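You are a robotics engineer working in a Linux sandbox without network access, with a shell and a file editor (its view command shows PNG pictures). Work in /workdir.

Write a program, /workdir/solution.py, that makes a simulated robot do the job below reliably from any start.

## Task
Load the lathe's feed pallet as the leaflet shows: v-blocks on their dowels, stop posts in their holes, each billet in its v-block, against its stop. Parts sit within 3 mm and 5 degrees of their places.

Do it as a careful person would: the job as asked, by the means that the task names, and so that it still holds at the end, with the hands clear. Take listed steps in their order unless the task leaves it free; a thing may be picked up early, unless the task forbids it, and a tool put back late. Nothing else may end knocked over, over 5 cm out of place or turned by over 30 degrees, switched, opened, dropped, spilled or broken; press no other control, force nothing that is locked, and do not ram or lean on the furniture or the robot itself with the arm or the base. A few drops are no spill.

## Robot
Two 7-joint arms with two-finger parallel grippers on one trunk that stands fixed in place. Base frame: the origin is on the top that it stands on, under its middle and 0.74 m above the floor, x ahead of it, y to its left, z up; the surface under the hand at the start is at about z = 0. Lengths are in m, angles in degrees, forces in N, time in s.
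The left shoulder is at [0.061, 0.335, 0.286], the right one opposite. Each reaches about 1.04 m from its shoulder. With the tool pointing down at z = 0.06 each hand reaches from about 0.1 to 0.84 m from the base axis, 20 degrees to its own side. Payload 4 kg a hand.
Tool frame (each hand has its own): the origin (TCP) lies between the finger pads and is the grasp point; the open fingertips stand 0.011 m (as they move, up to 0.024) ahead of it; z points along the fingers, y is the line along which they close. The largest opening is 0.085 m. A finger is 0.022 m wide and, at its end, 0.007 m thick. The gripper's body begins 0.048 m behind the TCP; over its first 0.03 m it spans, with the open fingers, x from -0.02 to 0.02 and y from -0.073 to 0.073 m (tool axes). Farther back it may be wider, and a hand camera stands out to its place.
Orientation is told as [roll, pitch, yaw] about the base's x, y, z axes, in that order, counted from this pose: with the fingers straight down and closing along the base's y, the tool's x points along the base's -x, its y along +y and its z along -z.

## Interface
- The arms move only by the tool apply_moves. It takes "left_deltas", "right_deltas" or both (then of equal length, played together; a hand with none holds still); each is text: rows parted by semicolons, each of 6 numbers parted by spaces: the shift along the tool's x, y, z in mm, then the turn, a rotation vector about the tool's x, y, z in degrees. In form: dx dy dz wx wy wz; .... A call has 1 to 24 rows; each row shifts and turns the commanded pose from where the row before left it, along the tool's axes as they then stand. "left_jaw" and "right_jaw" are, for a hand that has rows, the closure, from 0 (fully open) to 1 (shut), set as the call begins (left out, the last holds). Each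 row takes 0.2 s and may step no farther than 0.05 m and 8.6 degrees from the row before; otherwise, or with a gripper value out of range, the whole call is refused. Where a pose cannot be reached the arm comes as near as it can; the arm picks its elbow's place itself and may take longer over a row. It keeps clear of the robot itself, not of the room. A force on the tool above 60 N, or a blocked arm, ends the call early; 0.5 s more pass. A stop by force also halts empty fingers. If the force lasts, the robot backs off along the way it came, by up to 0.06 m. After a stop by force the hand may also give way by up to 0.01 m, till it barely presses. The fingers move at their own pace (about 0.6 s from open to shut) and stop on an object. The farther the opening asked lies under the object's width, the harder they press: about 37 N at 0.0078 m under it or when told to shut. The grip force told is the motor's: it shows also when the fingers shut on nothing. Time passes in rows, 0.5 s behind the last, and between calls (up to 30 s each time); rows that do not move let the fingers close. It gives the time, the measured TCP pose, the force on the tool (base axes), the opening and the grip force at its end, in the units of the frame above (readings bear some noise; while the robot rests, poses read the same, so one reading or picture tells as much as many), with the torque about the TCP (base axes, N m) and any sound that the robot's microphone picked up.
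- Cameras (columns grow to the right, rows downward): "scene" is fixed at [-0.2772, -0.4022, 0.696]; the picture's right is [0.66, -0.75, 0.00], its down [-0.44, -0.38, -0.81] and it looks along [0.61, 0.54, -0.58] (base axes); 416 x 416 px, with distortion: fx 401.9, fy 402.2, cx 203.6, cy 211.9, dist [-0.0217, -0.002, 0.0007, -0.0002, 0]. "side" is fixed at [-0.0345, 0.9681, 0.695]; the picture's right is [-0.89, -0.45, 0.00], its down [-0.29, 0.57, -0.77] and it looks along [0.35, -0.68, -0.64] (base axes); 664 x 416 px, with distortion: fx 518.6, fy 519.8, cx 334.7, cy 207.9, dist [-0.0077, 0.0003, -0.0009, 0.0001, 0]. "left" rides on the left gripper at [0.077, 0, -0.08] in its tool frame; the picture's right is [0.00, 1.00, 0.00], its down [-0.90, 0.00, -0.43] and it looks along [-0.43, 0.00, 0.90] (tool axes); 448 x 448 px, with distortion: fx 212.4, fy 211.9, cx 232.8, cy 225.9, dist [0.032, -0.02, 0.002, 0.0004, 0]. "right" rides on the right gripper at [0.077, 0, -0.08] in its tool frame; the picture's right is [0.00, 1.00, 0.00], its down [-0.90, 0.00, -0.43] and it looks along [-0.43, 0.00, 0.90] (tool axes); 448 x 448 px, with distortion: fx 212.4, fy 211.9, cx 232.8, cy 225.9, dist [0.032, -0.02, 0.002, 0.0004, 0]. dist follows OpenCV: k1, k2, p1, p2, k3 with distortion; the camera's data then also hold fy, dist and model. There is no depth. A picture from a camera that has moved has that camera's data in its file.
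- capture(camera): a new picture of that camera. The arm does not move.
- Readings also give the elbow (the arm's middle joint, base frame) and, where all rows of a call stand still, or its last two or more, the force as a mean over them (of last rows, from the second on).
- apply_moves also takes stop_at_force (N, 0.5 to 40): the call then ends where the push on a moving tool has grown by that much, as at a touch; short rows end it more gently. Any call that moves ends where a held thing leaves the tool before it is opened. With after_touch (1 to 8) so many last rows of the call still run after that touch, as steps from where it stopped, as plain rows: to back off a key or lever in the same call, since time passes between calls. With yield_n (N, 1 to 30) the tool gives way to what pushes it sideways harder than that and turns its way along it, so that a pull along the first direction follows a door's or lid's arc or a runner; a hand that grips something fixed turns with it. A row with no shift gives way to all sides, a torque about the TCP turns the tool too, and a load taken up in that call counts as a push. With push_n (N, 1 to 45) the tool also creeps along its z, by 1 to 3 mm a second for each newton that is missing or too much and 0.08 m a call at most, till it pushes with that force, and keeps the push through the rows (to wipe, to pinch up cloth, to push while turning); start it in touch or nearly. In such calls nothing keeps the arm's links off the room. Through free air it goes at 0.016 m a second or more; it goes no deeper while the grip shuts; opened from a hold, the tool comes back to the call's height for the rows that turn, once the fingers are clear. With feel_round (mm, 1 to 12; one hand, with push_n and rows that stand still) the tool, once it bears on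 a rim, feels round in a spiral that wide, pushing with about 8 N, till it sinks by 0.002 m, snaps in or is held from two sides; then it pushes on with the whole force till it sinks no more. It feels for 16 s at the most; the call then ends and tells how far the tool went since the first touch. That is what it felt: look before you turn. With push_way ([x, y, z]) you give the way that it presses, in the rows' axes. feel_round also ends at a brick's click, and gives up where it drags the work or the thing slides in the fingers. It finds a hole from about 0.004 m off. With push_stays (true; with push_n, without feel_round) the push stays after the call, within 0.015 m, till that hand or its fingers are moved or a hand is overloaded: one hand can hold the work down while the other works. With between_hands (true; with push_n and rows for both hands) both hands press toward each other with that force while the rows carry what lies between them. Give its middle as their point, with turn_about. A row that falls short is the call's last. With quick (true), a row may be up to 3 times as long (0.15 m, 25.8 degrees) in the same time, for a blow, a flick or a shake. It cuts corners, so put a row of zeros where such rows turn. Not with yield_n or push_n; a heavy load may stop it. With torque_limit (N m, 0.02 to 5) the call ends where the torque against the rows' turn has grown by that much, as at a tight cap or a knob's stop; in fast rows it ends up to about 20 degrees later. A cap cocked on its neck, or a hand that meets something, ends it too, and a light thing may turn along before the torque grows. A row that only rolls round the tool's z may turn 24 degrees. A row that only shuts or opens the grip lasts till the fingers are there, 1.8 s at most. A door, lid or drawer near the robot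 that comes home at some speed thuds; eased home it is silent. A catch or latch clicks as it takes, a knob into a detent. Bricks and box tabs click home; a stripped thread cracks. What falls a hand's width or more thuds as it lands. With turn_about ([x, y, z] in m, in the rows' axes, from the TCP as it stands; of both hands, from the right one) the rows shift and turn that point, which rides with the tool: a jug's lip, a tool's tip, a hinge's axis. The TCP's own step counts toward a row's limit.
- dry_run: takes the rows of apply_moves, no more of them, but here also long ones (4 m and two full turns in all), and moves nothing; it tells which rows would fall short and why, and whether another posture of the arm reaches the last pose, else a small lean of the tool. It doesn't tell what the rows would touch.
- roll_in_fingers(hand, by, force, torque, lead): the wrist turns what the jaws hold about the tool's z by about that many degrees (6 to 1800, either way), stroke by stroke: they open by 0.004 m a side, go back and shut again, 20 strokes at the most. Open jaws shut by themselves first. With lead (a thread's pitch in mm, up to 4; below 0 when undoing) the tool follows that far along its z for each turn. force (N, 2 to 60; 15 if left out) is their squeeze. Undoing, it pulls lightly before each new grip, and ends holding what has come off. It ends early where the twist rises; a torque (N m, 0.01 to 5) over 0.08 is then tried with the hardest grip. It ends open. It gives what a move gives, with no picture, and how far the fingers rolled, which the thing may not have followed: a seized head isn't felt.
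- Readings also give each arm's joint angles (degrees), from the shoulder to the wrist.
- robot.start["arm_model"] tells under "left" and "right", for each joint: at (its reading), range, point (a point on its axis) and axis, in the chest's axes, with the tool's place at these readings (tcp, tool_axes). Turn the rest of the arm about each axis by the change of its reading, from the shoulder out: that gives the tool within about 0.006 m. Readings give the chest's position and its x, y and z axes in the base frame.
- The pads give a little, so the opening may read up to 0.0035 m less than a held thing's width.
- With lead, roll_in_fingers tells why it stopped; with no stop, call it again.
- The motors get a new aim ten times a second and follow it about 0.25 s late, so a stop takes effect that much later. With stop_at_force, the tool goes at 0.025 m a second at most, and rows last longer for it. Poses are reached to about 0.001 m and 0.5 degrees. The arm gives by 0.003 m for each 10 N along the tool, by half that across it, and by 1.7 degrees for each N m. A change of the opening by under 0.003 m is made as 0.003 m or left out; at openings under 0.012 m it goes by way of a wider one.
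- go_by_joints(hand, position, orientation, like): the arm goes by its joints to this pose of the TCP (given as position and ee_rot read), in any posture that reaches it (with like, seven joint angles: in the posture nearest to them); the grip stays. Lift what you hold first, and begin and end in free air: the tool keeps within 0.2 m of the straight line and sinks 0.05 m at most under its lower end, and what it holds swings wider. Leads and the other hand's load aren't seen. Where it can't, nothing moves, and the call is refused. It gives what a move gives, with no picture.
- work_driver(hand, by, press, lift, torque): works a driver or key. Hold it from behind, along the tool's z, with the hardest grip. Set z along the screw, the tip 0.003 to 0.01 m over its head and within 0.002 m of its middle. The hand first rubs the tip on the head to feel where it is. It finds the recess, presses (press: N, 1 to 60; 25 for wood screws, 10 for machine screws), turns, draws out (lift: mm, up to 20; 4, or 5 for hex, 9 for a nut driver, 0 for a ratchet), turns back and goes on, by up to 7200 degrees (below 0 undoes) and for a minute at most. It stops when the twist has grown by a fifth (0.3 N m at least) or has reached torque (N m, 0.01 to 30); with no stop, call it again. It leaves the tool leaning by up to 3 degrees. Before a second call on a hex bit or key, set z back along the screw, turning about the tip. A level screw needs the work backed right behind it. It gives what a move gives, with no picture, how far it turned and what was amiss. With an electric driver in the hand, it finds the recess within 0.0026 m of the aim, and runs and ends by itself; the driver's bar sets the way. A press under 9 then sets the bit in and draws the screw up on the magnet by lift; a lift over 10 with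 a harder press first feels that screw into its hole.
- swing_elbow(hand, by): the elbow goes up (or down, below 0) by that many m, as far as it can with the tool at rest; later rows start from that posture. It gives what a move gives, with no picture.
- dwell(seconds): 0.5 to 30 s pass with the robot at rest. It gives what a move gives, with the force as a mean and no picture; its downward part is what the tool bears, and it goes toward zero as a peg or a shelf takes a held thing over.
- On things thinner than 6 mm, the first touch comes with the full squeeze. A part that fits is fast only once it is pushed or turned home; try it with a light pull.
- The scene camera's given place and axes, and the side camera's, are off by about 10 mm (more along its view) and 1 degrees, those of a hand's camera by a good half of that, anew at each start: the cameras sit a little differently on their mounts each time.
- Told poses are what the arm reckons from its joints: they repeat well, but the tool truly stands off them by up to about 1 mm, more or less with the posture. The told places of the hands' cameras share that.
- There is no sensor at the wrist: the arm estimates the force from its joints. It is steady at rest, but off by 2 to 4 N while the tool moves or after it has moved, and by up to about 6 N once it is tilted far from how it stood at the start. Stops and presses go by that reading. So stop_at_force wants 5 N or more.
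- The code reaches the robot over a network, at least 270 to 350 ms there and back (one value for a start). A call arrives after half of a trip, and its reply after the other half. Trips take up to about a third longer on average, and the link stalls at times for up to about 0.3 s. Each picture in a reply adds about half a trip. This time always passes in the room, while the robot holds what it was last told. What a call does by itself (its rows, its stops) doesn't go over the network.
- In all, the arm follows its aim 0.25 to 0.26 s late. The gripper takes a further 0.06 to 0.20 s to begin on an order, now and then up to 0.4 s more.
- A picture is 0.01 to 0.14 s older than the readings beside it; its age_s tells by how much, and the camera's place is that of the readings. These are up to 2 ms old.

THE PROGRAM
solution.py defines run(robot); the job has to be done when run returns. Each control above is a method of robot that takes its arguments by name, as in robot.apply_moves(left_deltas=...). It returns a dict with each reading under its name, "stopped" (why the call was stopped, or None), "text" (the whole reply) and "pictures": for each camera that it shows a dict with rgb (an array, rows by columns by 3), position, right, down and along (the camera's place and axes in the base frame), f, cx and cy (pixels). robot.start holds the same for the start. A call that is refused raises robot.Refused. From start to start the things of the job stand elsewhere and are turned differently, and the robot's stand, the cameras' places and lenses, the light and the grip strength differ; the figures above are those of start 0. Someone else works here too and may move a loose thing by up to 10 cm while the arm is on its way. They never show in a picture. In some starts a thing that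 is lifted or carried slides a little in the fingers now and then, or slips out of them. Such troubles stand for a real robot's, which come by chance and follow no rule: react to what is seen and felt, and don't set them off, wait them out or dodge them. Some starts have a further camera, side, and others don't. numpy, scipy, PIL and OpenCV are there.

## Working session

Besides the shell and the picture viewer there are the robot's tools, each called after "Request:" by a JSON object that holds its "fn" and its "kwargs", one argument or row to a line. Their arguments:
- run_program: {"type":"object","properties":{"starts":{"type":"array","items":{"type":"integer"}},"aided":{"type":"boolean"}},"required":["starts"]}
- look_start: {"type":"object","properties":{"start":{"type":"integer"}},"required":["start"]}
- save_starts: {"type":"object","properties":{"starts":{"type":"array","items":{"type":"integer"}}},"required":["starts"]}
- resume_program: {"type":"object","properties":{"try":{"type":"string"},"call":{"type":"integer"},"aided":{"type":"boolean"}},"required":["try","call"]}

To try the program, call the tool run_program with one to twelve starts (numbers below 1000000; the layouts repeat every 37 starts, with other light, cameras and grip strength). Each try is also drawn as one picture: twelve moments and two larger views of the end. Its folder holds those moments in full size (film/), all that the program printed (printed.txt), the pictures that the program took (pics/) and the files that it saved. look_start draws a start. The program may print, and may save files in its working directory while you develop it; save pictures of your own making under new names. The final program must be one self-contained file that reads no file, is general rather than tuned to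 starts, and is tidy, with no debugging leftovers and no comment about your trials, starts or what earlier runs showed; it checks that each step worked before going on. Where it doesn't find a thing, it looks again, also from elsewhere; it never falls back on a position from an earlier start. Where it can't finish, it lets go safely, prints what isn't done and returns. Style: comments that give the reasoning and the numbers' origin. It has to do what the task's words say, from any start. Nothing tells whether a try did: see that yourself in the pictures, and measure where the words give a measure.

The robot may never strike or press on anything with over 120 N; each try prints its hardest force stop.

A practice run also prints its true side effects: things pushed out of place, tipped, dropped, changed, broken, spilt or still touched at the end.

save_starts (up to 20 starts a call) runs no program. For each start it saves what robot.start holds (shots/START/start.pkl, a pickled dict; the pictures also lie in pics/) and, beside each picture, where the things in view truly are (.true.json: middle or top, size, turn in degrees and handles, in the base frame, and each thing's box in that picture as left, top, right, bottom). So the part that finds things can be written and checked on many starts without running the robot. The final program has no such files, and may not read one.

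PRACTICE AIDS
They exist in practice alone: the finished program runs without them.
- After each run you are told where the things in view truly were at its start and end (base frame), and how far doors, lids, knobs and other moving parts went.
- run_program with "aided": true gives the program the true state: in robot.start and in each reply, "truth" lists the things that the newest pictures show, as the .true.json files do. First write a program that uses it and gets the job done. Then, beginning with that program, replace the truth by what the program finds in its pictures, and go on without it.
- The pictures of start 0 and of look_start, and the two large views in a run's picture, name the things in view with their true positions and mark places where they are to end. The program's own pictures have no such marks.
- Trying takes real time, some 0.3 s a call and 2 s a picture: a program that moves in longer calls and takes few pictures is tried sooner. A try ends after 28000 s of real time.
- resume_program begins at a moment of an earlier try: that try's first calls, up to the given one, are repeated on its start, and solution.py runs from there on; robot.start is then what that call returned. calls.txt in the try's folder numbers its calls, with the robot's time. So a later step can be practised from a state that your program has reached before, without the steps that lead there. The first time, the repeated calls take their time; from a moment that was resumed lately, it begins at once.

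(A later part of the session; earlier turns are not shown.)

```bash
cd /workdir && cat dev/parts/i_job.py
```

```text
# ------------------------------------------------------------------- the job

# Views of the bench from well over the leaflet's top (0.26), as polar poses of the left hand.
SURVEY = [(0.34, -7, 0.40, 0, 0, 27), (0.33, 2, 0.40, -10, 0, 98),
          (0.23, -28, 0.38, 5, -9, 208), (0.44, -40, 0.36, 14, 5, 290)]
WIDER = [(0.50, -30, 0.38, 0, -10, 180), (0.52, 0, 0.38, 0, -10, 90), (0.36, 0, 0.38, 0, 0, 270)]
TOUCH = 8           # a force that is surely a touch: the reading drifts by up to 4 N in a move
TRIES = 10          # of looking for or fetching one part, before the job is given up


def mirrored(side, polar):
    s = MIRROR[side]
    return np.multiply(polar, (1, s, 1, s, 1, s)) + (0, 0, 0, 0, 0, 180 - 180 * s)


def same_grip(a, b):
    """Whether two grips, each a side and a tool pose, are nearly the same."""
    return a[0] == b[0] and np.less(apart(a[1], b[1]), (0.025, 20)).all()


class Job:
    def __init__(self, robot):
        self.scene = Scene()
        self.arms = {side: Arm(robot, side) for side in SHOULDER}
        self.working = None         # the arm that has the bench; the other one is parked

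    # ---- getting about

    def travel(self, arm, goal, gap=None):
        other = self.arms[OTHER[arm.side]]
        obstacles = self.scene.obstacles() + arm_body(other.side, other.pose)
        poses = route(arm, goal, obstacles, max(arm.gap, gap or 0))
        if poses is None:
            raise Trouble(f"no clear way for the {arm.side} hand")
        if not arm.follow(poses + [goal], gap):
            raise Trouble(f"the {arm.side} hand was {arm.stopped}")
        arm.aim = arm.pose
        if apart(arm.pose, goal)[0] > 0.03:
            raise Trouble(f"the {arm.side} hand fell short")
        arm.reach(goal, 0.006)

    def park(self, arm):
        self.travel(arm, self.scene.parking(arm.side), OPEN)

    def use(self, side):
        if self.working not in (None, self.arms[side]):
            self.park(self.working)
        self.working = self.arms[side]
        return self.working

    def look_at(self, point, height, spin, sides=SHOULDER):
        """A view of a point of the bench, from a height or as near above it as there is room; or None."""
        def dislike(side):
            return abs(norm((point - SHOULDER[side])[:2]) - 0.45) + 0.1 * (self.arms[side] is not self.working)

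        for extra, side in itertools.product((0, 0.08, 0.18), sorted(sides, key=dislike)):
            goal = pointing(side, point, height + extra, spin)
            obstacles = self.scene.barriers(side)
            if (strain(side, goal) < 0.9 and clearance(hand_points(goal, OPEN), obstacles) > 0.02
                    and clearance(link_points(side, goal), obstacles, 0.1) > 0.08):
                with suppress(Trouble):
                    self.travel(self.use(side), goal, OPEN)
                    return self.working.look()
        return None

    # ---- finding things

    def survey(self, stops):
        """Views from high up, where no knowledge of the bench is needed."""
        views = []
        for side, arm in self.arms.items():
            for stop in stops:
                arm.follow(polar_path(side, [to_polar(side, arm.aim), mirrored(side, stop)], 0.04))
                arm.line(arm.aim)
                views.append(arm.look())
            arm.follow(polar_path(side, [to_polar(side, arm.aim), np.array((0.32, 0, 0.40, 0, 0, 180))], 0.04))
        return views

    def calibrate(self, side):
        """Find where a camera sits on its hand, from views of the pallet's rings from three sides."""
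        arm, pallet = self.arms[side], self.scene.pallet
        views = []
        for stops in (((0.20, 180), (0.13, 280), (0.12, 180), (0.13, 80)), ((0.16, 130), (0.16, 230))):
            views += filter(None, [self.look_at(pallet.pose[:3, 3], *stop, [side]) for stop in stops])
            for flip in (0, 180) if len(views) > 2 else ():
                mount, pose, support = fit_mount(views, pallet.shape, pallet.pose @ turn(flip * Z))
                if support > 0.7:
                    arm.camera.mount, pallet.pose = mount, pose
                    return views
        raise Trouble(f"the {side} camera could not be calibrated on the pallet")

    def begin(self):
        for side, arm in self.arms.items():
            first = from_polar(side, mirrored(side, SURVEY[0]))
            arm.line(shift(first[:3, 3] - arm.aim[:3, 3]) @ arm.aim, 0.04)
            arm.swing(first)
        views = self.survey(SURVEY)
        for arm in self.arms.values():
            arm.camera.bench = bench_tones([view for view in views if view.camera is arm.camera])
        if not self.scene.find_fixtures(views):
            views += self.survey(WIDER)
            if not self.scene.find_fixtures(views):
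                raise Trouble("the pallet or the post rack was not found")
        self.working = self.arms["left"]
        for side in ("right", "left"):
            views += self.calibrate(side)
        self.scene.refine_fixtures(views)
        for part in self.scene.missing():
            self.scene.find(part, views, self.scene.bench)

    def hunt(self, part):
        """Look for a part round where it was last seen, then all over the bench."""
        scene, views = self.scene, []
        if part.last_seen is not None:
            point, part.fallen = part.last_seen * (1, 1, 0), True
            spins = np.array([290, 180, 70]) + 15 * (part.tries % 3 - 1)    # never quite the same views twice
            views += filter(None, [self.look_at(point, 0.16, spin) for spin in spins])
            if views and scene.find(part, views, (shift(point), 0.22, 0.22)):
                return
        for point in scene.grid(0.3, 0.15):
            views += filter(None, [self.look_at(point, 0.25, 180)])
            if views and scene.find(part, views, scene.bench):
                return
        raise Trouble(f"the {part.name} was not found")

    # ---- fetching

    def plan(self, part, begun=None):
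        """The best Move for bringing a part nearer its place.  One that is begun is kept unless much worse."""
        def handicap(side, T):
            arm = self.arms[side]
            change = 0.3 + 0.2 if arm is not self.working else 0.002 * apart(arm.aim, T)[1]
            anew = 4 if begun and not same_grip((begun.side, begun.tool), (side, T)) else 0
            return change + anew + 3 * sum(same_grip(failure, (side, T)) for failure in part.failures)

        scene = self.scene
        obstacles = {side: scene.barriers(side, part) for side in SHOULDER}
        best = best_move(part, part.pose, [(0, scene.seat(part))], obstacles, handicap)
        if best.cost > 9:       # so awkward that it may be better to set it down and take it anew
            detour = best_move(part, part.pose, scene.spare_seats(part), obstacles, handicap, best.cost - 5)
            best = detour._replace(cost=detour.cost + 5, aside=True) if detour.side else best
        if best.cost > 24:      # there is no grip, or each has failed
            shove = best_shove(part, obstacles, handicap)
            best = shove._replace(cost=24) if shove.side else best
        return best

    def peek(self, arm, T):
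        """A pose over a grip and to one side, so that this view and the next give a part's height."""
        def room(U):
            return clearance(hand_points(U, OPEN), self.scene.obstacles(), 0.03) - 0.02 * strain(arm.side, U) ** 2

        best = max((backed(shift(y * T[:3, 1]) @ T, 0.09) for y in (-0.07, 0.07)), key=room)
        return best if room(best) > 0.012 else backed(T, 0.09)

    def approach(self, part, plan):
        """Bring the open fingers over a part, measuring it on the way.  Returns the plan as it then stands."""
        scene = self.scene
        for _ in range(4):
            if not plan.side:
                break
            side, T, opening = plan.side, plan.tool, plan.opening
            arm, views = self.use(side), []
            for stop, gap in ((self.peek(arm, T), OPEN), (backed(T, 0.04), opening)):
                part.failures.append((side, T))     # till it proves to be within reach
                self.travel(arm, stop, gap)
                part.failures.pop()
                views.append(arm.look())
                scene.check_round(T[:3, 3], views[-1], part)
                there = scene.check(part, views[-1])
                if not there:
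                    break
            if part.pose is None:
                raise Trouble(f"the {part.name} is not where it was")
            if there:
                scene.measure(part, views)
            plan = self.plan(part, plan if there else None)
            if there and same_grip((plan.side, plan.tool), (side, T)):
                return plan
        scene.lose(part)        # so that it is looked at afresh
        raise Trouble(f"there is no way to take the {part.name}")

    def go_down(self, part, plan):
        """Bring the fingers down round a part, or beside it."""
        arm, T = self.working, plan.tool
        self.travel(arm, backed(T, 0.028), plan.opening)
        arm.reach(backed(T, 0.028), 0.001)
        arm.line(T, 0.005, stop_at_force=TOUCH)
        if apart(arm.pose, T)[0] > 0.0035:
            raise Trouble(f"the fingers did not get down at the {part.name}")

    def shove(self, part, way):
        """Push a part along the bench, slowly so that a billet does not roll on."""
        arm, start = self.working, self.working.pose[:3, 3]
        arm.line(shift(way) @ arm.aim, 0.004, stop_at_force=12)
        part.pose = shift((arm.pose[:3, 3] - start) * (1, 1, 0) - 0.005 * unit(way)) @ part.pose
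        self.scene.lose(part)
        arm.line(shift(-0.004 * unit(way)) @ arm.aim)
        arm.line(backed(arm.aim, HOVER))

    def take(self, part, plan):
        """Grip a part and lift it."""
        arm, grip, width, opening = self.working, inv(plan.tool) @ part.pose, plan.width, plan.opening
        arm.fingers(0)
        if not width - 0.004 < arm.gap < width + 0.002:     # the pads give by up to 3.5 mm
            felt = arm.gap
            arm.fingers(opening)
            if isinstance(part, Billet) and self.scene.tell_apart(part, felt):
                raise Trouble(f"what looked like the {part.name} is another")
            self.scene.lose(part)
            raise Trouble(f"the fingers did not close on the {part.name} as they should")
        grip[[0, 2], 3] = (inv(arm.pose) @ part.pose)[[0, 2], 3]    # the pads centre it and square it
        arm.load, arm.grip, arm.width = part, grip, width
        part.held, part.last_rest, part.pose = True, part.pose, None
        start = arm.aim
        # Slowly at first: it may have to come out of a hole or off its dowels.
        if not arm.follow([raised(start, h) for h in (0.004, 0.008, 0.013, 0.02, 0.03, 0.045, HOVER)]):
            raise Trouble(f"lifting the {part.name}, the hand was {arm.stopped}")

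    # ---- setting down

    def measure_load(self, arm, view):
        """Where the part sits in the fingers now: its weight may have drawn it down the pads, or tipped it."""
        part = arm.load
        if not arm.holding():
            raise Trouble(f"the {part.name} has slipped out")
        axes = view.hand @ turn(angle_about(Z, -view.hand[2, :3] * (1, 0, 1), Y) * Y)       # z down the pads
        (pose, support), wide = (fit_pose([view], part.shape, view.hand @ arm.grip,
                                          (0.0007, 0.0005, slide, 0.7, tilt, 0.7), axes=axes)
                                 for slide, tilt in ((0.001, 2), (0.007, 7)))
        if wide[1] > support + 0.05:
            pose, support = wide
        if support > 0.4:
            arm.grip = inv(view.hand) @ pose

    def choose_seat(self, arm, seats):
        """The plan's margin may be used up by now: a fingertip that touches down first does no harm."""
        obstacles = self.scene.barriers(arm.side)
        seat = best_put(arm.side, arm.load, arm.grip, arm.width, seats, obstacles, least=-0.002)[1]
        if seat is None:
            raise Trouble(f"held as it is, the {arm.load.name} cannot be set down there")
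        return seat

    def release(self, arm, seat):
        """Let go of the part and draw back.  Returns a view of it."""
        part, start = arm.load, arm.aim
        arm.fingers(min(arm.width + 0.008, OPEN))
        arm.load, part.held, part.fallen, part.pose = None, False, False, part.normal(seat)
        arm.follow([backed(start, h) for h in (0.005, 0.012, 0.02, 0.03, 0.04, 0.04)])
        view = arm.look()
        arm.line(backed(start, HOVER))
        return view

    def set_aside(self, arm):
        """Set the held part down on a free patch of the bench."""
        part, scene = arm.load, self.scene
        seat = self.choose_seat(arm, scene.spare_seats(part))
        self.travel(arm, raised(seat @ inv(arm.grip), HOVER))
        view = arm.look()
        self.measure_load(arm, view)
        arm.reach(raised(seat @ inv(arm.grip), 0.012))
        arm.line(raised(seat @ inv(arm.grip), -0.003), 0.003, stop_at_force=TOUCH)
        self.release(arm, seat)

    def load(self, arm):
        """Set the held part in its place on the pallet."""
        part, scene = arm.load, self.scene
        short = -0.005 if isinstance(part, Billet) else 0   # a billet goes down well clear of its stop

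        def tool(height):
            return scene.pallet.pose @ shift(0, short, height) @ place @ inv(arm.grip)

        def measure():
            view = arm.look()
            self.measure_load(arm, view)
            if not scene.check_pallet(view, [(part.shape, view.hand @ arm.grip)]):
                raise Trouble("the pallet is not where it was")

        def is_stuck():
            return arm.holding() and arm.pose[2, 3] - tool(0)[2, 3] > 0.004

        for attempt in range(4):
            place = inv(scene.pallet.pose) @ self.choose_seat(arm, [(0, scene.seat(part))])
            self.travel(arm, tool(HOVER))
            measure()
            if not np.less(apart(arm.pose, tool(HOVER)), (0.010, 6)).all():
                continue        # the part has slid or the pallet was moved: the way down is planned anew
            arm.reach(tool(part.lead + 0.008))
            measure()
            arm.reach(tool(part.lead + 0.003), 0.0005)
            arm.line(tool(-0.005), 0.003, stop_at_force=TOUCH)
            if is_stuck():
                for _ in range(5):
                    if is_stuck():
                        arm.settle(tool(-0.003)[2, 3])
                if is_stuck() and attempt:
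                    arm.feel_in()
                self.measure_load(arm, arm.look())      # the pressing may only have pushed it up the pads
            if arm.holding() and not is_stuck():
                break
            arm.line(raised(arm.pose, HOVER), 0.01)
        else:
            raise Trouble(f"the {part.name} does not go into its place")
        if short:
            self.slide_home(arm)
        view = self.release(arm, scene.pallet.pose @ place)
        scene.check_pallet(view)
        part.done = scene.seated(part, [view])

    def slide_home(self, arm):
        """Slide a billet along its groove till it just touches the stop, which a push would tip in its hole."""
        scene, part = self.scene, arm.load
        arm.line(raised(arm.pose, 0.0003))      # pressed into the groove, it would lag behind
        for _ in range(3):
            view = arm.look()
            scene.check_pallet(view, [(part.shape, view.hand @ arm.grip)])
            felt = -(inv(scene.seat(part)) @ view.hand @ arm.grip)[2, 3]
            seen, support = scene.stop_gap(part, [view], felt)
            gap = seen if support > 0.4 else felt
            if gap < 0.0004:
                return
            arm.line(shift((gap + 0.0001) * scene.pallet.pose[:3, 1]) @ arm.aim, 0.002)

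    # ---- the whole

    def recover(self):
        """After a trouble: get the hand clear, and set down or account for what it held."""
        arm = self.working
        part = arm.load
        if part and not arm.holding():
            part.held, part.last_seen, arm.load = False, carry(arm.pose @ arm.grip, part.shape.middle), None
        arm.aim = arm.pose
        rise = 0.12 - hand_points(arm.pose, arm.gap)[:, 2].min()
        if rise > 0:
            arm.line(raised(arm.aim, rise) if arm.load else backed(arm.aim, rise), 0.01)
        if arm.load:
            self.set_aside(arm)

    def advance(self, parts):
        """Deal with one of the parts of a step: the first that is easy to take, or else the easiest.

        One that has fallen may lie in the others' way, and so comes first while there is hope.
        """
        plans = []
        for part in sorted(parts, key=lambda part: part.pose is not None and not part.fallen):
            if part.pose is None:
                part.tries += 1
                self.hunt(part)
            plans.append((self.plan(part), part))
            if plans[-1][0].cost < 3 or part.fallen and part.tries < TRIES / 2:
                break
        plan, part = min(plans, key=lambda option: option[0].cost)
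        part.tries += 1
        plan = self.approach(part, plan)
        part.failures.append((plan.side, plan.tool))        # till the part is up
        self.go_down(part, plan)
        if plan.shove is not None:
            return self.shove(part, plan.shove)
        self.take(part, plan)
        part.failures.pop()
        return self.set_aside(self.working) if plan.aside else self.load(self.working)

    def inspect(self):
        """Look the loaded pallet over; what has been nudged is done again."""
        scene = self.scene
        for stations in ((0, 1), (2, 3, 4)):
            point = carry(scene.pallet.pose, np.array([PITCH * (np.mean(stations) - 2), 0.02, 0]))
            views = list(filter(None, [self.look_at(point, 0.13, spin) for spin in (240, 120)]))
            if views and scene.check_pallet(views[-1]):
                for part in scene.parts:
                    if part.done and part.station in stations and not isinstance(part, Block):
                        clear = best_views(views, part.shape, part.pose, scene.sights(part), 2, 0.6)
                        part.done = not clear or scene.seated(part, clear)

    def work(self):
        parts = self.scene.parts
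        while todo := [part for part in parts if not part.done]:
            if max(part.tries for part in todo) >= TRIES:
                return
            try:
                if self.working.load:
                    todo[0].tries += 1
                    self.recover()
                self.advance([part for part in todo if part.step == todo[0].step])
                if all(part.done for part in parts):
                    self.inspect()
            except Trouble as trouble:
                print(f"Trouble: {trouble}.")
                with suppress(Trouble):
                    self.recover()

    def finish(self):
        """Leave the hands empty and clear."""
        arm = self.working
        if arm and arm.load:
            arm.line(raised(arm.aim, -arm.aim[2, 3]), 0.01, stop_at_force=TOUCH)
            self.release(arm, arm.pose @ arm.grip)
        if arm:
            with suppress(Trouble):
                self.park(arm)


def run(robot):
    job = Job(robot)
    try:
        job.begin()
        job.work()
    except (Trouble, robot.Refused) as trouble:
        print(f"Giving up: {trouble}.")
    job.finish()
    left = [part.name for part in job.scene.parts if not part.done]
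    print("Not done: " + ", ".join(left) if left else "The pallet is loaded.")
```

```bash
cd /workdir && cat dev/parts/a_head.py dev/parts/f_parts.py dev/parts/g_plan.py
```

```text
"""Load the lathe's feed pallet: five v-blocks, five stop posts, five billets.

Everything is found with the two hand cameras, by fitting the edges of solid
models to the pictures.  Each part is then fetched with a grip chosen for reach
and clearance, measured again in the fingers above its place, set down against
a force limit and inspected.  Lengths are in m, angles in degrees, forces in N.
"""
import itertools
from collections import namedtuple
from contextlib import suppress
from functools import cached_property, lru_cache

import cv2
import numpy as np
from scipy.ndimage import maximum_filter
from scipy.spatial import ConvexHull
from scipy.spatial.distance import cdist
from scipy.spatial.transform import Rotation

# ------------------------------------------------------- the parts and places

class Thing:
    """Something that is looked for: its shape, its colour and where it is."""

    def __init__(self, name, colour, shape, rests):
        self.name, self.colour, self.shape = name, colour, shape
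        self.rests = rests      # how it may lie on the bench, the usual way first; see search()
        self.pose = None        # in the base frame; None while it is not known


class Part(Thing):
    """A thing that goes onto the pallet."""

    step = 0            # of the leaflet
    depth = 0.010       # how far past the centre of a hold the fingertips go
    lead = 0.0          # how far over its seat it first meets the pallet
    doubt = ()          # how far off a found pose may be, along and about the base's axes
    holds = ()          # (centre, closing direction, width, cost)
    spins = ()          # turns that leave it looking the same
    faint = 0.5         # the least support with which it shows where it is expected

    def __init__(self, name, colour, shape, rests, station, y, z):
        super().__init__(name, colour, shape, rests)
        self.station = station
        self.place = shift(PITCH * (station - 2), y, PLATE_TOP + z)     # on the pallet
        self.held = self.done = self.fallen = False
        self.last_seen = None       # a point near which to look when the pose is lost
        self.last_rest = None       # the pose that it was taken from, or lost from
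        self.tries = 0
        self.failures = []          # (side, tool pose) of grips that did not work

    def lying(self, vector):
        """Turned by a rotation vector and set on the bench."""
        return shift(0, 0, -carry(turn(vector), self.shape.corners)[:, 2].min()) @ turn(vector)

    def normal(self, pose):
        """The same pose, told in the way that the holds expect."""
        return pose

    def offset(self, seat):
        """How far it is from a seat: distance and angle."""
        angle = min(apart(self.pose, seat @ spin)[1] for spin in self.spins)
        return norm(carry(self.pose, self.shape.middle) - carry(seat, self.shape.middle)), angle


class Block(Part):
    step, lead, doubt = 1, DOWEL_TOP - PLATE_TOP, (0.004, 0.004, 0.001, 0, 0, 12)
    spins = (np.eye(4), turn(180 * Z))
    # By its sides; by the ends of its body, in the middle or at one cheek; by its lugs.
    holds = ((GROOVE * Z, X, 0.048, 0), (0.018 * Z, Y, 0.040, 2), ((0.016, 0, 0.023), Y, 0.040, 5),
             ((-0.016, 0, 0.023), Y, 0.040, 5), (0.005 * Z, Y, 0.074, 8))

    def __init__(self, station, colour, height):
        super().__init__(f"{colour} v-block", colour, block_shape(height), [], station, BLOCK_Y, 0)
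        half, whole = range(0, 180, 60), range(0, 360, 60)
        self.rests = [(np.eye(4), half), (self.lying(90 * Y), whole),
                      (self.lying(180 * Y), half), (self.lying(126 * X), whole)]


class Round(Part):
    """A part that is round about its z."""

    def normal(self, pose):
        return pose @ turn(heading(-pose[2, :2]) * Z) if abs(pose[2, 2]) < 0.8 else pose     # x points down

    def offset(self, seat):
        angle = min(np.degrees(np.arccos(min(1, self.pose[:3, 2] @ (seat @ spin)[:3, 2]))) for spin in self.spins)
        return super().offset(seat)[0], angle


class Post(Round):
    step, lead, doubt = 2, SPIGOT, (0.003, 0.003, 0.001, 1, 1, 0)
    faint = 0.38        # it mirrors the rack and the bench
    spins = [turn(a * Z) for a in range(0, 360, 30)]
    holds = [(height * Z, turn(a * Z)[:3, 0], 2 * POST_RADIUS, cost)
             for a in range(0, 180, 30) for height, cost in ((0.039, 0), (0.028, 1))]

    def __init__(self, station, hole):
        super().__init__(f"stop post {station + 1}", "steel", post_shape(), [], station, hole, 0)
        self.rests = [(self.lying(90 * Y), (0, 180))]


class Billet(Round):
    lead, doubt = 0.008, (0.004, 0.004, 0.004, 6, 6, 4)
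    spins = [turn(flip * X) @ turn(roll * Z) for flip in (0, 180) for roll in (0, 18, -18)]

    def __init__(self, station, metal, length, diameter, hole, block_height):
        axis = GROOVE + diameter / np.sqrt(2)       # its height in the 90 degree groove
        super().__init__(f"{metal} billet", metal, billet_shape(length, diameter), [],
                         station, hole - POST_RADIUS - length / 2, axis)
        self.place = self.place @ turn(90 * Z) @ turn(90 * Y)
        self.length, self.diameter = length, diameter
        self.step = 3 if hole == FAR_HOLE else 4
        self.depth = min(self.depth, axis - block_height - 0.001)       # the fingertips must clear the block
        self.rests = [(shift(0.005 * Z) @ self.lying(90 * Y), (0,))]    # on the bench, or 10 mm up on its rack
        # Metal billets weigh 0.5 kg and tip in the pads unless held near the middle; nylon weighs a third of that.
        offsets = (0, 0.012, -0.012) + ((0.03, -0.03, 0.048, -0.048) if metal == "nylon" else ())
        self.holds = [(along * Z, turn(roll * Z)[:3, 1], diameter, np.sqrt(abs(along) / 0.002) + abs(roll) / 10)
                      for along in offsets for roll in (0, 18, -18)]


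def make_parts():
    parts = []
    for station, (colour, height, metal, length, diameter) in enumerate(PLAN):
        hole = FAR_HOLE if length > 0.1 else NEAR_HOLE
        parts += [Block(station, colour, height), Post(station, hole),
                  Billet(station, metal, length, diameter, hole, height)]
    return sorted(parts, key=lambda part: part.step)


RACK, LEAFLET = rack_shape(), leaflet_shape()

# The robot's own columns and the foot of its camera pole, as the hand cameras show them.
ROBOT = [(Shape(drum(0.05, 0, 0.34)), shift(0.06, y, 0)) for y in (-0.33, 0.33)]
ROBOT.append((Shape(drum(0.055, 0, 0.16)), np.eye(4)))

# The post rack is screwed to the bench, so the bench is told from it, with x toward the wall.
BENCH_TOP = (shift(-0.125, 0.025, 0), 0.41, 0.61)
WALL = Shape(box((0.32, 0.5), (-2, 2), (0, 1.5)))
BILLET_RACK = Shape(box((-0.24, 0.07), (-0.34, -0.28), (0, 0.008)))


# ------------------------------------------------------------------ planning

PAD_HALF = 0.011        # half a finger's width
LEANS = (0, 8, -8, 16, -16, 25, -25, 35, -35, 45, -45, 55, -55)
HOVER = 0.06            # height over a grip or a seat at which free moves end

# A way to take hold of a part: the tool's pose, the gap on the part and the gap on the way to it.  The
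# part then goes to its place, or aside to be taken anew, or is only shoved by the shut fingertips.
Move = namedtuple("Move", "cost side tool width opening aside shove", defaults=(np.inf,) + (None,) * 6)


def raised(T, height):
    return shift(0, 0, height) @ T


def backed(T, distance):
    """The tool drawn back between its pads, as nearly straight up as they allow."""
    return shift(distance * unit(Z - T[2, 1] * T[:3, 1])) @ T


def hand_points(T, gap):
    return carry(T, hand_shape(round(gap * 1000)).skin)


def effort(side, T):
    """How little a tool pose is liked: upright and well within reach is best."""
    lean = np.degrees(np.arccos(np.clip(-T[2, 2], -1, 1)))
    if lean > 65:
        return np.inf
    worst = max(strain(side, T), strain(side, raised(T, HOVER)))
    return (lean / 25) ** 2 + 2 * worst ** 2 if worst < 1 else np.inf


def crowding(side, T, width, opening, obstacles, least=0.0005):
    """A cost for little room round the hand as it comes, grips and leaves; infinite where it would touch."""
    if clearance(link_points(side, T), obstacles, 0.08) < 0.07:
        return np.inf
    closed = hand_points(T, width)
    if closed[:, 2].min() < least or clearance(closed, obstacles, 0.003) < least:
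        return np.inf
    points = np.vstack([hand_points(backed(T, h), opening) for h in (0, 0.012, 0.03, HOVER)])
    room = clearance(points, obstacles, 0.006)
    if min(room, points[:, 2].min()) < least:
        return np.inf
    # The robot keeps the hand farther from its own columns than it needs to, and may stop short there.
    return (0.006 - room) / 0.004 + 5 * (clearance(hand_points(T, OPEN), ROBOT) < 0.012)


def grasps(part, pose):
    """(cost, tool pose, width) for the ways to hold a part that lies at pose."""
    floor = max(0, carry(pose, part.shape.corners)[:, 2].min())
    for centre, across, width, cost in part.holds:
        centre, across = carry(pose, centre), pose[:3, :3] @ across
        if abs(across[2]) > 0.45:
            continue
        down = unit(across[2] * across - Z)
        deepest = min(part.depth, centre[2] - floor - 0.003 - abs(across[2]) * (width / 2 + 0.012))
        for (depth, extra), lean, sign in itertools.product(((deepest, 0), (deepest / 2, 1)), LEANS, (1, -1)):
            if depth < 0.0015:
                continue
            # The pads' lowest corner lies depth under the centre, and the centre
            # lies in the middle of the span of the pads that reaches below it.
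            fingers = turn(lean * across)[:3, :3] @ down
            sine, cosine = abs(np.sin(np.radians(lean))), np.cos(np.radians(lean))
            span = min(2 * PAD_HALF, depth / max(sine, 1e-6))
            bite = (depth - span / 2 * sine) / cosine
            low_side = np.sign(lean) * np.cross(fingers, across)
            T = shift(centre - (fingertip(width) - bite) * fingers - (PAD_HALF - span / 2) * low_side)
            T[:3, :3] = np.c_[np.cross(sign * across, fingers), sign * across, fingers]
            yield cost + extra + (2 * PAD_HALF - span) / 0.010, T, width


def best_put(side, part, grip, width, seats, obstacles, limit=np.inf, least=0.0005):
    """The cheapest way to set a held part on one of seats, (cost, pose): cost and the part's pose."""
    options = [(cost + effort(side, seat @ spin @ inv(grip)), seat @ spin)
               for cost, seat in seats for spin in part.spins]
    best = (np.inf, None)
    for cost, pose in sorted(options, key=lambda o: o[0]):
        if cost >= min(limit, best[0]):
            break
        cost += crowding(side, pose @ inv(grip), width, width + 0.008, obstacles, least)
        if cost < best[0]:
            best = (cost, pose)
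    return best


def best_move(part, pose, seats, obstacles, handicap, limit=np.inf):
    """The cheapest Move under a limit that takes a part from pose to one of seats, or anywhere if they are None.

    obstacles are given for each side; handicap(side, tool pose) is an added cost.
    """
    options = [(cost + handicap(side, T) + effort(side, T), side, T, width)
               for cost, T, width in grasps(part, pose) for side in SHOULDER]
    best = Move()
    for cost, side, T, width in sorted(options, key=lambda o: o[0]):
        if cost >= limit:
            break
        if clearance(hand_points(T, width + 0.003), [(part.shape, pose)], 0.001) < 0:
            continue
        extra, opening = min((extra + crowding(side, T, width, opening, obstacles[side]), opening) for extra, opening
                             in ((0, min(width + 0.016, OPEN)), (1, width + 0.007)))
        cost += extra
        if seats and cost < limit:
            cost += best_put(side, part, inv(T) @ pose, width, seats, obstacles[side], limit - cost)[0]
        if cost < limit:
            best, limit = Move(cost, side, T, width, opening), cost
    return best


def best_shove(part, obstacles, handicap):
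    """A Move that pushes a part, square to one of its faces, out to where the fingers can get round it."""
    points, middle = carry(part.pose, part.shape.skin), carry(part.pose, part.shape.middle)
    level = min(part.pose[:3, :3].T, key=lambda axis: abs(axis[2]))
    ways = []
    for angle in heading(level) + np.arange(0, 360, 90):
        for length in (0.03, 0.06, 0.09):
            way = length * turn(angle * Z)[:3, 0]
            swept = np.vstack([points + k * way + 0.004 * Z for k in (0.2, 0.4, 0.6, 0.8, 1)])
            if clearance(swept, obstacles["left"]) > -0.001:
                ways.append((30 * length + best_move(part, shift(way) @ part.pose, None, obstacles,
                                                     lambda *_: 0, 7).cost, way))
    leans = [0 * X] + [lean * turn(a * Z)[:3, 0] for lean in (15, 30, 43) for a in range(0, 360, 45)]
    tools = [turn(lean) @ turn(spin * Z) @ DOWN for lean in leans for spin in range(0, 360, 30)]
    # The tips bear on it low down, or else just under its top.
    tips = [np.r_[middle[:2], z] for z in (max(points[:, 2].min(), 0) + 0.010, points[:, 2].max() - 0.006)]
    poses = [shift(tip - fingertip(0) * tool[:3, 2]) @ tool for tip in tips for tool in tools]
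    options = sorted(((effort(side, T), side, T) for T in poses for side in SHOULDER), key=lambda o: o[0])
    for (cost, way), (extra, side, T) in itertools.product(sorted(ways, key=lambda o: o[0]), options):
        if cost + extra == np.inf:
            continue
        step, skin = 0.003 * unit(way), carry(T, finger_shape(0).skin)
        steps = next(k for k in itertools.count() if clearance(skin - k * step, [(part.shape, part.pose)]) > 0.002)
        T, way = shift(-steps * step) @ T, way + 2 * step
        if handicap(side, T) < 3 and all(effort(side, U) + crowding(side, U, 0, 0, obstacles[side]) < 12
                                         for U in (shift(k * way) @ T for k in (0, 1, 0.3, 0.65))):
            return Move(cost + extra, side, T, 0, 0, shove=way)
    return Move()


def route(arm, goal, obstacles, gap):
    """Poses from where the arm is to goal, at the lowest level that is clear; None if there is none."""
    side = arm.side
    cloud = hand_shape(round(gap * 1000)).skin
    if arm.load:
        cloud = np.vstack([cloud, carry(arm.grip, arm.load.shape.skin)])

    def room(T):
        points = carry(T, cloud)
        return min(points[:, 2].min(), clearance(points, obstacles, 0.02),
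                   clearance(link_points(side, T), obstacles, 0.08) - 0.06)

    # Near its two ends a path may be as tight, and as near the joints' limits, as the ends are.
    ends = [(T[:3, 3], room(T) - 0.002) for T in (arm.aim, goal)]
    limit = max(1, strain(side, arm.aim) + 0.1)

    def free(T):
        need = min([0.018] + [least + 0.15 * norm((T[:3, 3] - at)[:2]) for at, least in ends])
        return strain(side, T) <= limit and room(T) >= need

    start, end = to_polar(side, arm.aim), to_polar(side, goal)
    for level, radius in [(level, radius) for level in (0, 0.11, 0.14, 0.18, 0.24, 0.33, 0.40)
                          for radius in (None, 0.36, 0.5)]:
        lifted = [np.r_[p[:2], max(p[2], level), p[3:]] for p in (start, end)]
        detour = [np.r_[radius, p[1:]] for p in lifted] if radius else []
        poses = polar_path(side, [start, lifted[0], *detour, lifted[1], end], 0.03)
        if all(free(T) for T in poses):
            return poses or [goal]
    return None
```

```bash
cd /workdir && cat dev/parts/h_scene.py dev/parts/f_search.py
```

```text
# ----------------------------------------------------------------- the scene

SURE = 0.5      # seen from near by, true fits have a support of 0.55 to 0.9, false ones under 0.4
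ANY_WAY = (0.004, 0.004, 0.005, 8, 8, 10)       # the doubt about a part that has fallen


def fitting_doubt(part, views):
    """A single view cannot tell the height: a shiny part's highlights look like its edges from farther off."""
    doubt = ANY_WAY if part.fallen else part.doubt
    return doubt if len(views) > 1 else np.minimum(doubt, (1, 1, 0.001, 3, 3, 90))


class Scene:
    """Where everything is, as far as the pictures have shown it."""

    def __init__(self):
        self.pallet = Thing("pallet", "pallet", pallet_shape(), [(np.eye(4), (0, 180))])
        self.rack = Thing("post rack", "wood", full_rack_shape(), [(np.eye(4), (0,))])
        self.parts = make_parts()
        self.bench = None                               # its top, as an area
        self.fixtures = list(ROBOT)
        self.backdrop = []                              # fixtures that hide no part

    def sights(self, *without):
        """What may hide a thing, or be mistaken for it."""
        return self.fixtures + [(thing.shape, thing.pose) for thing in (self.pallet, *self.parts)
                                if thing.pose is not None and thing not in without]

    def obstacles(self, *without):
        return self.backdrop + self.sights(*without)

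    def parking(self, side):
        """Where an idle hand waits: out on its own side, as far as the wall allows."""
        for bearing in (60, 30, 0, -15):
            T = from_polar(side, (0.34, MIRROR[side] * bearing, 0.40, 0, 0, 180))
            if clearance(np.vstack([hand_points(T, OPEN), link_points(side, T)]), self.backdrop, 0.1) > 0.075:
                break
        return T

    def barriers(self, side, *without):
        """All that an arm has to keep clear of."""
        return self.obstacles(*without) + arm_body(OTHER[side], self.parking(OTHER[side]))

    def seat(self, part):
        return self.pallet.pose @ part.place

    def set_pallet(self, pose):
        for part in self.parts:
            if part.done:
                part.pose = pose @ inv(self.pallet.pose) @ part.pose
        self.pallet.pose = pose

    def find_fixtures(self, views):
        """Pallet and rack, roughly: until the cameras are calibrated, each is fitted to one view."""
        area = (shift(0.35, 0, 0), 0.65, 0.75)          # all that is within reach
        for thing in (self.pallet, self.rack):
            if thing.pose is None:
                doubt = (0.006, 0.006, 0.008, 0.5, 0.5, 2)
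                pose = search(thing, views, area, self.sights(), thing.rests, doubt, 1)[1]
                if pose is None:
                    return False
                thing.pose = shift(*pose[:2, 3], 0) @ turn(heading(pose[:3, 0]) * Z)
            area = (thing.pose, 0.5, 0.5)               # farther off stand the racks of other benches
        if carry(inv(self.rack.pose), self.pallet.pose[:3, 3])[0] > 0:      # the pallet lies before the rack
            self.rack.pose = self.rack.pose @ turn(180 * Z)
        self.furnish([self.rack.pose @ shift(0.065, y, 0) for y in (-0.11, 0.12)])
        return True

    def furnish(self, leaflets):
        frame = self.rack.pose
        self.bench = (frame @ BENCH_TOP[0], *BENCH_TOP[1:])
        self.fixtures = ROBOT + [(RACK, frame)] + [(LEAFLET, pose) for pose in leaflets]
        self.backdrop = [(WALL, frame), (BILLET_RACK, frame)]

    def refine_fixtures(self, views):
        """The rack with its posts, and the leaflet, which stands some 0.09 behind it."""
        near = best_views(views, self.rack.shape, self.rack.pose, (), 4)
        frame = self.rack.pose = fit_pose(near, self.rack.shape, self.rack.pose, (0.006, 0.006, 0, 0, 0, 2))[0]
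        for post, y in zip([part for part in self.parts if isinstance(part, Post)], RACK_HOLES):
            post.pose = frame @ shift(0, y, RACK_TOP)
        near = best_views(views, LEAFLET, frame @ shift(0.09, 0.05, 0), (), 6, 0)
        pose, support = max((fit_pose(near, LEAFLET, frame @ shift(0.09, y, 0), (0.015, 0.02, 0, 0, 0, 2), axes=frame)
                             for y in np.arange(-0.15, 0.16, 0.05)), key=lambda fit: fit[1])
        self.furnish([pose] if support > SURE else [T for shape, T in self.fixtures if shape is LEAFLET])

    def missing(self):
        """The parts whose place is not known, those with the most telling colours first."""
        return sorted((part for part in self.parts if part.pose is None and not part.held),
                      key=lambda part: list(COLOURS).index(part.colour))

    def possible(self, part, pose):
        """Whether a part so placed keeps out of the bench and the pallet, give or take 3 mm."""
        middle = carry(pose, part.shape.middle)
        room = min(middle[2], clearance(middle[None], [(self.pallet.shape, self.pallet.pose)]))
        return room > min(part.shape.high - part.shape.low) / 2 - 0.003

    def lodged(self, part, pose):
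        """Whether a fallen part could lie so: on something, and not in it."""
        points = carry(pose, part.shape.skin)
        return -0.005 < min(points[:, 2].min(), clearance(points, self.obstacles(part))) < 0.008

    def find_upright(self, post, views):
        """A post may drop back into a hole, and upright it is too slim to be found by its colour."""
        for start in (post.last_rest, self.seat(post)):
            near = best_views(views, post.shape, start, self.sights(post), 3, 0.6)
            if len(near) > 1:       # in a single view, a hole's ring can pass for the post's head
                pose, support = fit_pose(near, post.shape, start, post.doubt, self.sights(post), search=False)
                if support > SURE:
                    post.pose, post.fallen = pose, abs(pose[2, 2]) < 0.9
                    return True
        return False

    def find(self, part, views, area):
        """Search an area for a part.  One that has fallen may lie any way up, and on other things."""
        if isinstance(part, Post) and self.find_upright(part, views):
            return True
        rests, others, possible = part.rests[:1], self.sights(part), self.possible
        if part.fallen:
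            rests = [(raised(rest, level * PLATE_TOP), yaws) for level in range(3) for rest, yaws in part.rests]
            others, possible = self.sights(part, self.pallet), self.lodged
        pose = search(part, views, area, others, rests, fitting_doubt(part, views),
                      possible=lambda pose: possible(part, pose))[1]
        part.pose = None if pose is None else part.normal(pose)
        if part.fallen and pose is not None and len(views) > 1:
            self.measure(part, best_views(views, part.shape, pose, others, 3, 0))
        return pose is not None

    def measure(self, part, views):
        """Measure a loose part.  If in doubt, also try it higher, lower, leaning and turned end for end."""
        best = self.refit(part, views, fitting_doubt(part, views))
        for _ in range(2 if part.fallen or best < 0.6 else 0):
            pivot, start = shift(carry(part.pose, part.shape.middle)), part.pose
            level = [axis for axis in start[:3, :3].T if abs(axis[2]) < 0.6]
            changes = [shift(0.012 * Z), shift(-0.012 * Z), turn(180 * Z), turn(180 * level[0])]
            for change in changes + [turn(tilt * axis) for axis in level for tilt in (-22, 22)]:
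                pose, support = fit_pose(views, part.shape, pivot @ change @ inv(pivot) @ start, ANY_WAY,
                                         self.sights(part))
                if support > best + 0.03 and self.lodged(part, pose):
                    part.pose, best = part.normal(pose), support
            if part.pose is start:
                break

    def refit(self, part, views, doubt):
        """Measure a part again where it is thought to be.  Returns the support."""
        pose, support = fit_pose(views, part.shape, part.pose, doubt, self.sights(part))
        if not self.possible(part, pose):
            return 0
        if support > part.faint:
            part.pose = part.normal(pose)
        return support

    def lose(self, part):
        part.last_seen, part.last_rest = carry(part.pose, part.shape.middle), part.pose
        part.pose, part.done = None, False

    def tell_apart(self, billet, diameter):
        """In bright light aluminium and nylon look alike; the diameter that the fingers felt tells which it is."""
        for other in self.parts:
            if (isinstance(other, Billet) and not other.done and other.length == billet.length
                    and abs(other.diameter - diameter) < 0.001):
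                billet.pose, other.pose = other.pose, billet.pose
                return True
        return False

    def check(self, part, view):
        """Whether a loose part is still there.  If not, it is searched for: it may have been moved by 0.1."""
        pose, support = fit_pose([view], part.shape, part.pose, fitting_doubt(part, [view]), self.sights(part))
        if support > part.faint and norm(carry(pose, part.shape.middle) - carry(part.pose, part.shape.middle)) < 0.015:
            return True
        self.lose(part)
        self.find(part, [view], (shift(*part.last_seen[:2], 0), 0.15, 0.15))
        return False

    def check_round(self, point, view, but):
        """Follow the blocks and billets that lie near a point and in full view, in case one was moved."""
        for part in self.parts:
            if part is but or part.pose is None or part.done or isinstance(part, Post):
                continue
            points = carry(part.pose, part.shape.probes)
            if norm(points.mean(0) - point) < 0.16 and view.sees(points, self.sights(part)).mean() > 0.85:
                if not self.check(part, view) and part.pose is None:
                    part.pose = part.last_rest      # it stays an obstacle till it is seen elsewhere

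    def check_pallet(self, view, held=()):
        """Measure the pallet again, and search for it if it has been moved.  Returns whether it was seen."""
        pallet = self.pallet
        pose, support = fit_pose([view], pallet.shape, pallet.pose, (0.003, 0.003, 0.001, 0, 0, 0.7),
                                 [*self.sights(pallet), *held])
        if support < SURE:
            pose = search(pallet, [view], (pallet.pose, 0.34, 0.24), [*self.fixtures, *held], pallet.rests,
                          (0.008, 0.008, 0.001, 0, 0, 2))[1]
        if pose is not None:
            self.set_pallet(pose)
        return pose is not None

    def stop_gap(self, billet, views, guess):
        """How far a billet in its groove is from its stop, and the support.  The groove fixes all else."""
        seat = self.seat(billet)
        pose, support = fit_pose(views, billet.shape, seat @ shift(-guess * Z), (0.0004, 0.0004, 0.003, 0.3, 0.3, 0),
                                 self.sights(billet, self.pallet), axes=seat)
        return -(inv(seat) @ pose)[2, 3], support

    def seated(self, part, views):
        """Whether a part is seen in its place.

        A block or post that is not on its dowels or in its hole stands over 10 mm
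        too high.  A billet may lie anywhere along its groove; 3 mm are allowed.
        """
        if self.refit(part, views, (0.002, 0.002, 0.002, 2, 2, 2)) < 0.45:
            return False
        distance, angle = part.offset(self.seat(part))
        near = distance < 0.006 and angle < 6
        return near and (not isinstance(part, Billet) or abs(self.stop_gap(part, views, 0)[0]) < 0.0018)

    def grid(self, step, margin):
        frame, *halves = self.bench
        xs, ys = (np.linspace(margin - half, half - margin, round(2 * (half - margin) / step) + 1) for half in halves)
        return carry(frame, box(xs, ys, (0,)))

    def spare_seats(self, part):
        """(cost, pose) on free patches of the bench, where a part can be set down and taken anew."""
        obstacles, points, spots = self.obstacles(part), self.grid(0.03, 0.10), {}
        tight = 60 * (0.12 - np.array([clearance(point[None] + 0.004 * Z, obstacles, 0.12) for point in points]))
        awkward = np.array([abs(norm((points - shoulder)[:, :2], axis=1) - 0.48) for shoulder in SHOULDER.values()])
        for costs in tight + 8 * awkward + 3 * awkward[::-1]:       # the two best patches for each arm
            for _ in range(2):
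                best = costs.argmin()
                spots[best] = costs[best]
                costs[norm(points - points[best], axis=1) < 0.1] = np.inf
        seats = []
        rests = [turn(twist(part.place)[3:])] + [rest for rest, _ in part.rests]
        for rest in {tuple(rest[2, :3].round(2)): rest for rest in rests}.values():
            upright = rest[2, :3] @ part.place[2, :3]       # 1 as on the pallet, 0 on its side
            rest = raised(rest, -carry(rest, part.shape.corners)[:, 2].min())
            seats += [(cost + 8 * (1 - upright), shift(points[k]) @ turn(yaw * Z) @ rest)
                      for k, cost in spots.items() for yaw in range(0, 360, 45) if upright > -0.1]
        return seats


# ------------------------------------------------------------------- finding

# Ranges of log(red/green), log(green/blue) and log(brightness), each counted from the bench
# top's own, which takes out the light and the camera's colour cast.  Bare metal mirrors the
# grey bench, so it is told by its stripes instead: by how it differs from its surroundings.
COLOURS = {
    "pallet": ((-0.12, 0.08), (-0.25, 0.02), (-1.3, -0.2)),
    "wood": ((0.12, 0.45), (0.15, 0.6), (-0.6, 0.7)),
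    "blue": ((-1.2, -0.22), (-1.2, -0.28), (-2, 2)),
    "green": ((-1.5, -0.35), (0.2, 1.0), (-2, 2)),
    "red": ((0.6, 2.0), (-0.2, 0.3), (-2, 2)),
    "yellow": ((-0.05, 0.45), (0.6, 3.0), (-2, 2)),
    "white": ((-0.08, 0.08), (-0.08, 0.1), (0.2, 2)),
    "brass": ((-0.02, 0.4), (0.35, 2.0), (-2, 2)),
    "copper": ((0.28, 0.8), (0.15, 0.7), (-2, 2)),
    "nylon": ((-0.06, 0.1), (-0.04, 0.16), (0.25, 2)),
    "aluminium": ((-0.09, 0.09), (-0.12, 0.08), (-1, 2)),
    "steel": ((-0.12, 0.09), (-0.2, 0.06), (-1.2, 1)),
}
BARE_METAL = ("aluminium", "steel")
CELL = 0.004


class Map:
    """Pictures laid onto a level plane, so that things show in their true size and from all sides at once.

    An area is a level frame and the half lengths of a rectangle about its origin.
    Each cell tells, from 0 to 1, how far the views agree that it has the thing's colour.
    """

    def __init__(self, thing, views, area, height, others):
        self.shape = thing.shape
        self.frame = area[0] @ shift(-area[1], -area[2], 0)
        xs, ys = np.meshgrid(*(np.arange(0, 2 * half, CELL) for half in area[1:]))
        points = carry(self.frame, np.c_[xs.ravel(), ys.ravel(), np.full(xs.size, height)])
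        low, high = np.array(COLOURS[thing.colour]).T
        total, cover = np.zeros(xs.shape), 0.02
        for view in views:
            local = carry(inv(view.eye), points)
            uv = view.pixels(local).reshape(*xs.shape, 2)
            # near and steep sight counts most
            weight = (view.eye[2, 3] - height) ** 2 / norm(local, axis=1) ** 3 * (local[:, 2] > 0.02)
            weight = weight.reshape(xs.shape) * sample(view.open_pixels(others), uv)
            rgb = sample(view.rgb, uv)
            tone = tones(rgb) - view.camera.bench
            tone[rgb.min(2) > 235] = (0, 0, 0.5)        # where the picture burns out, it is white
            fits = np.clip(0.5 + np.minimum(tone - low, high - tone) / (0.05, 0.05, 0.15), 0, 1).prod(2)
            if thing.colour in BARE_METAL:
                level = np.where(weight > 0, np.clip(128 + 80 * tone[..., 2], 0, 255), 128).astype(np.uint8)
                above = (level.astype(float) - cv2.medianBlur(level, 25)) / 80
                # a shadow is only dark; metal has a highlight within its width
                fits *= np.clip(abs(above) / 0.15 - 0.3, 0, 1) * np.clip(maximum_filter(fits * above, 7) / 0.2, 0, 1)
            total, cover = total + weight * fits, cover + weight
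        self.cells = (total / cover).astype(np.float32)

    def stencil(self, pose):
        """Weights that average over the footprint, less the average over a band round it."""
        half = int(self.shape.radius / CELL) + 8
        inside = np.zeros((2 * half + 1, 2 * half + 1), np.uint8)
        for solid in self.shape.solids:
            corners = (solid - self.shape.middle) @ pose[:2, :3].T / CELL + half
            cv2.fillConvexPoly(inside, cv2.convexHull(np.rint(corners).astype(np.int32)), 1)
        band = cv2.dilate(inside, np.ones((9, 9))) - cv2.dilate(inside, np.ones((3, 3)))
        return inside / inside.sum() - band / band.sum()

    def match(self, pose):
        """Near 1 where the thing, so placed, covers a patch of its colour; 0 on an even ground."""
        pose = inv(self.frame) @ pose
        stencil = self.stencil(pose)
        centre = tuple(carry(pose, self.shape.middle)[:2] / CELL)
        return float((cv2.getRectSubPix(self.cells, stencil.shape, centre) * stencil).sum())

    def spots(self, rest, count):
        """The poses that match best, for a thing that lies as in rest, turned any way."""
        turns = [turn(yaw * Z) @ rest for yaw in np.arange(0, 360, 4 if self.shape.radius > 0.1 else 10)]
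        stencils = [self.stencil(pose) for pose in turns[:len(turns) // 2]]
        matches = np.array([cv2.filter2D(self.cells, -1, s, borderType=cv2.BORDER_CONSTANT) for s in stencils])
        best = matches.max(0)
        tops = np.argwhere((best == maximum_filter(best, 9)) & (best > max(0.12, 0.6 * best.max())))
        spots = []
        for row, column in sorted(tops, key=lambda top: -best[tuple(top)])[:count]:
            pose = turns[matches[:, row, column].argmax()]
            middle = carry(pose, self.shape.middle)
            spots.append(self.frame @ shift(column * CELL - middle[0], row * CELL - middle[1], 0) @ pose)
        return spots


def tones(rgb):
    red, green, blue = np.moveaxis(np.log(rgb + 4), -1, 0)
    return np.stack([red - green, green - blue, (red + green + blue) / 3], axis=-1)


def bench_tones(views):
    """The tones of the bench top: it fills most of the ground before the robot."""
    points = box(np.arange(0.05, 0.6, 0.02), np.arange(-0.25, 0.5, 0.02), (0,))
    seen = np.vstack([tones(sample(v.rgb, v.project(points[v.sees(points)])[None]))[0] for v in views])
    return np.median(seen[(cdist(seen[::10], seen) < 0.1).sum(1).argsort()[-20:] * 10], axis=0)


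def best_views(views, shape, pose, others, count, least=0.2):
    """The views that show most of a thing, and largest."""
    points = carry(pose, shape.probes)
    worth = [v.sees(points, others).mean() ** 3 / norm(v.eye[:3, 3] - pose[:3, 3]) for v in views]
    return [views[k] for k in np.argsort(worth)[::-1][:count] if worth[k] > least]


def search(thing, views, area, others, rests, doubt, sights=3, possible=lambda pose: True):
    """Where a thing most likely is, by its colour and its edges together; None if nowhere.

    rests are the ways it may lie, each with the turns that its footprint cannot tell apart.
    The score is the edges' support times the colour's match: true finds have 0.3 to 0.8.
    """
    best = (0.22, None)
    for rest, yaws in rests:
        ground = Map(thing, views, area, carry(rest, thing.shape.middle)[2], others)
        for spot in ground.spots(rest, 3):
            near = best_views(views, thing.shape, spot, others, sights)
            pivot = shift(carry(spot, thing.shape.middle))
            for yaw in yaws if near else ():
                pose, support = fit_pose(near, thing.shape, pivot @ turn(yaw * Z) @ inv(pivot) @ spot, doubt, others)
                if possible(pose):
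                    best = max(best, (support * ground.match(pose), pose), key=lambda found: found[0])
    return best
```

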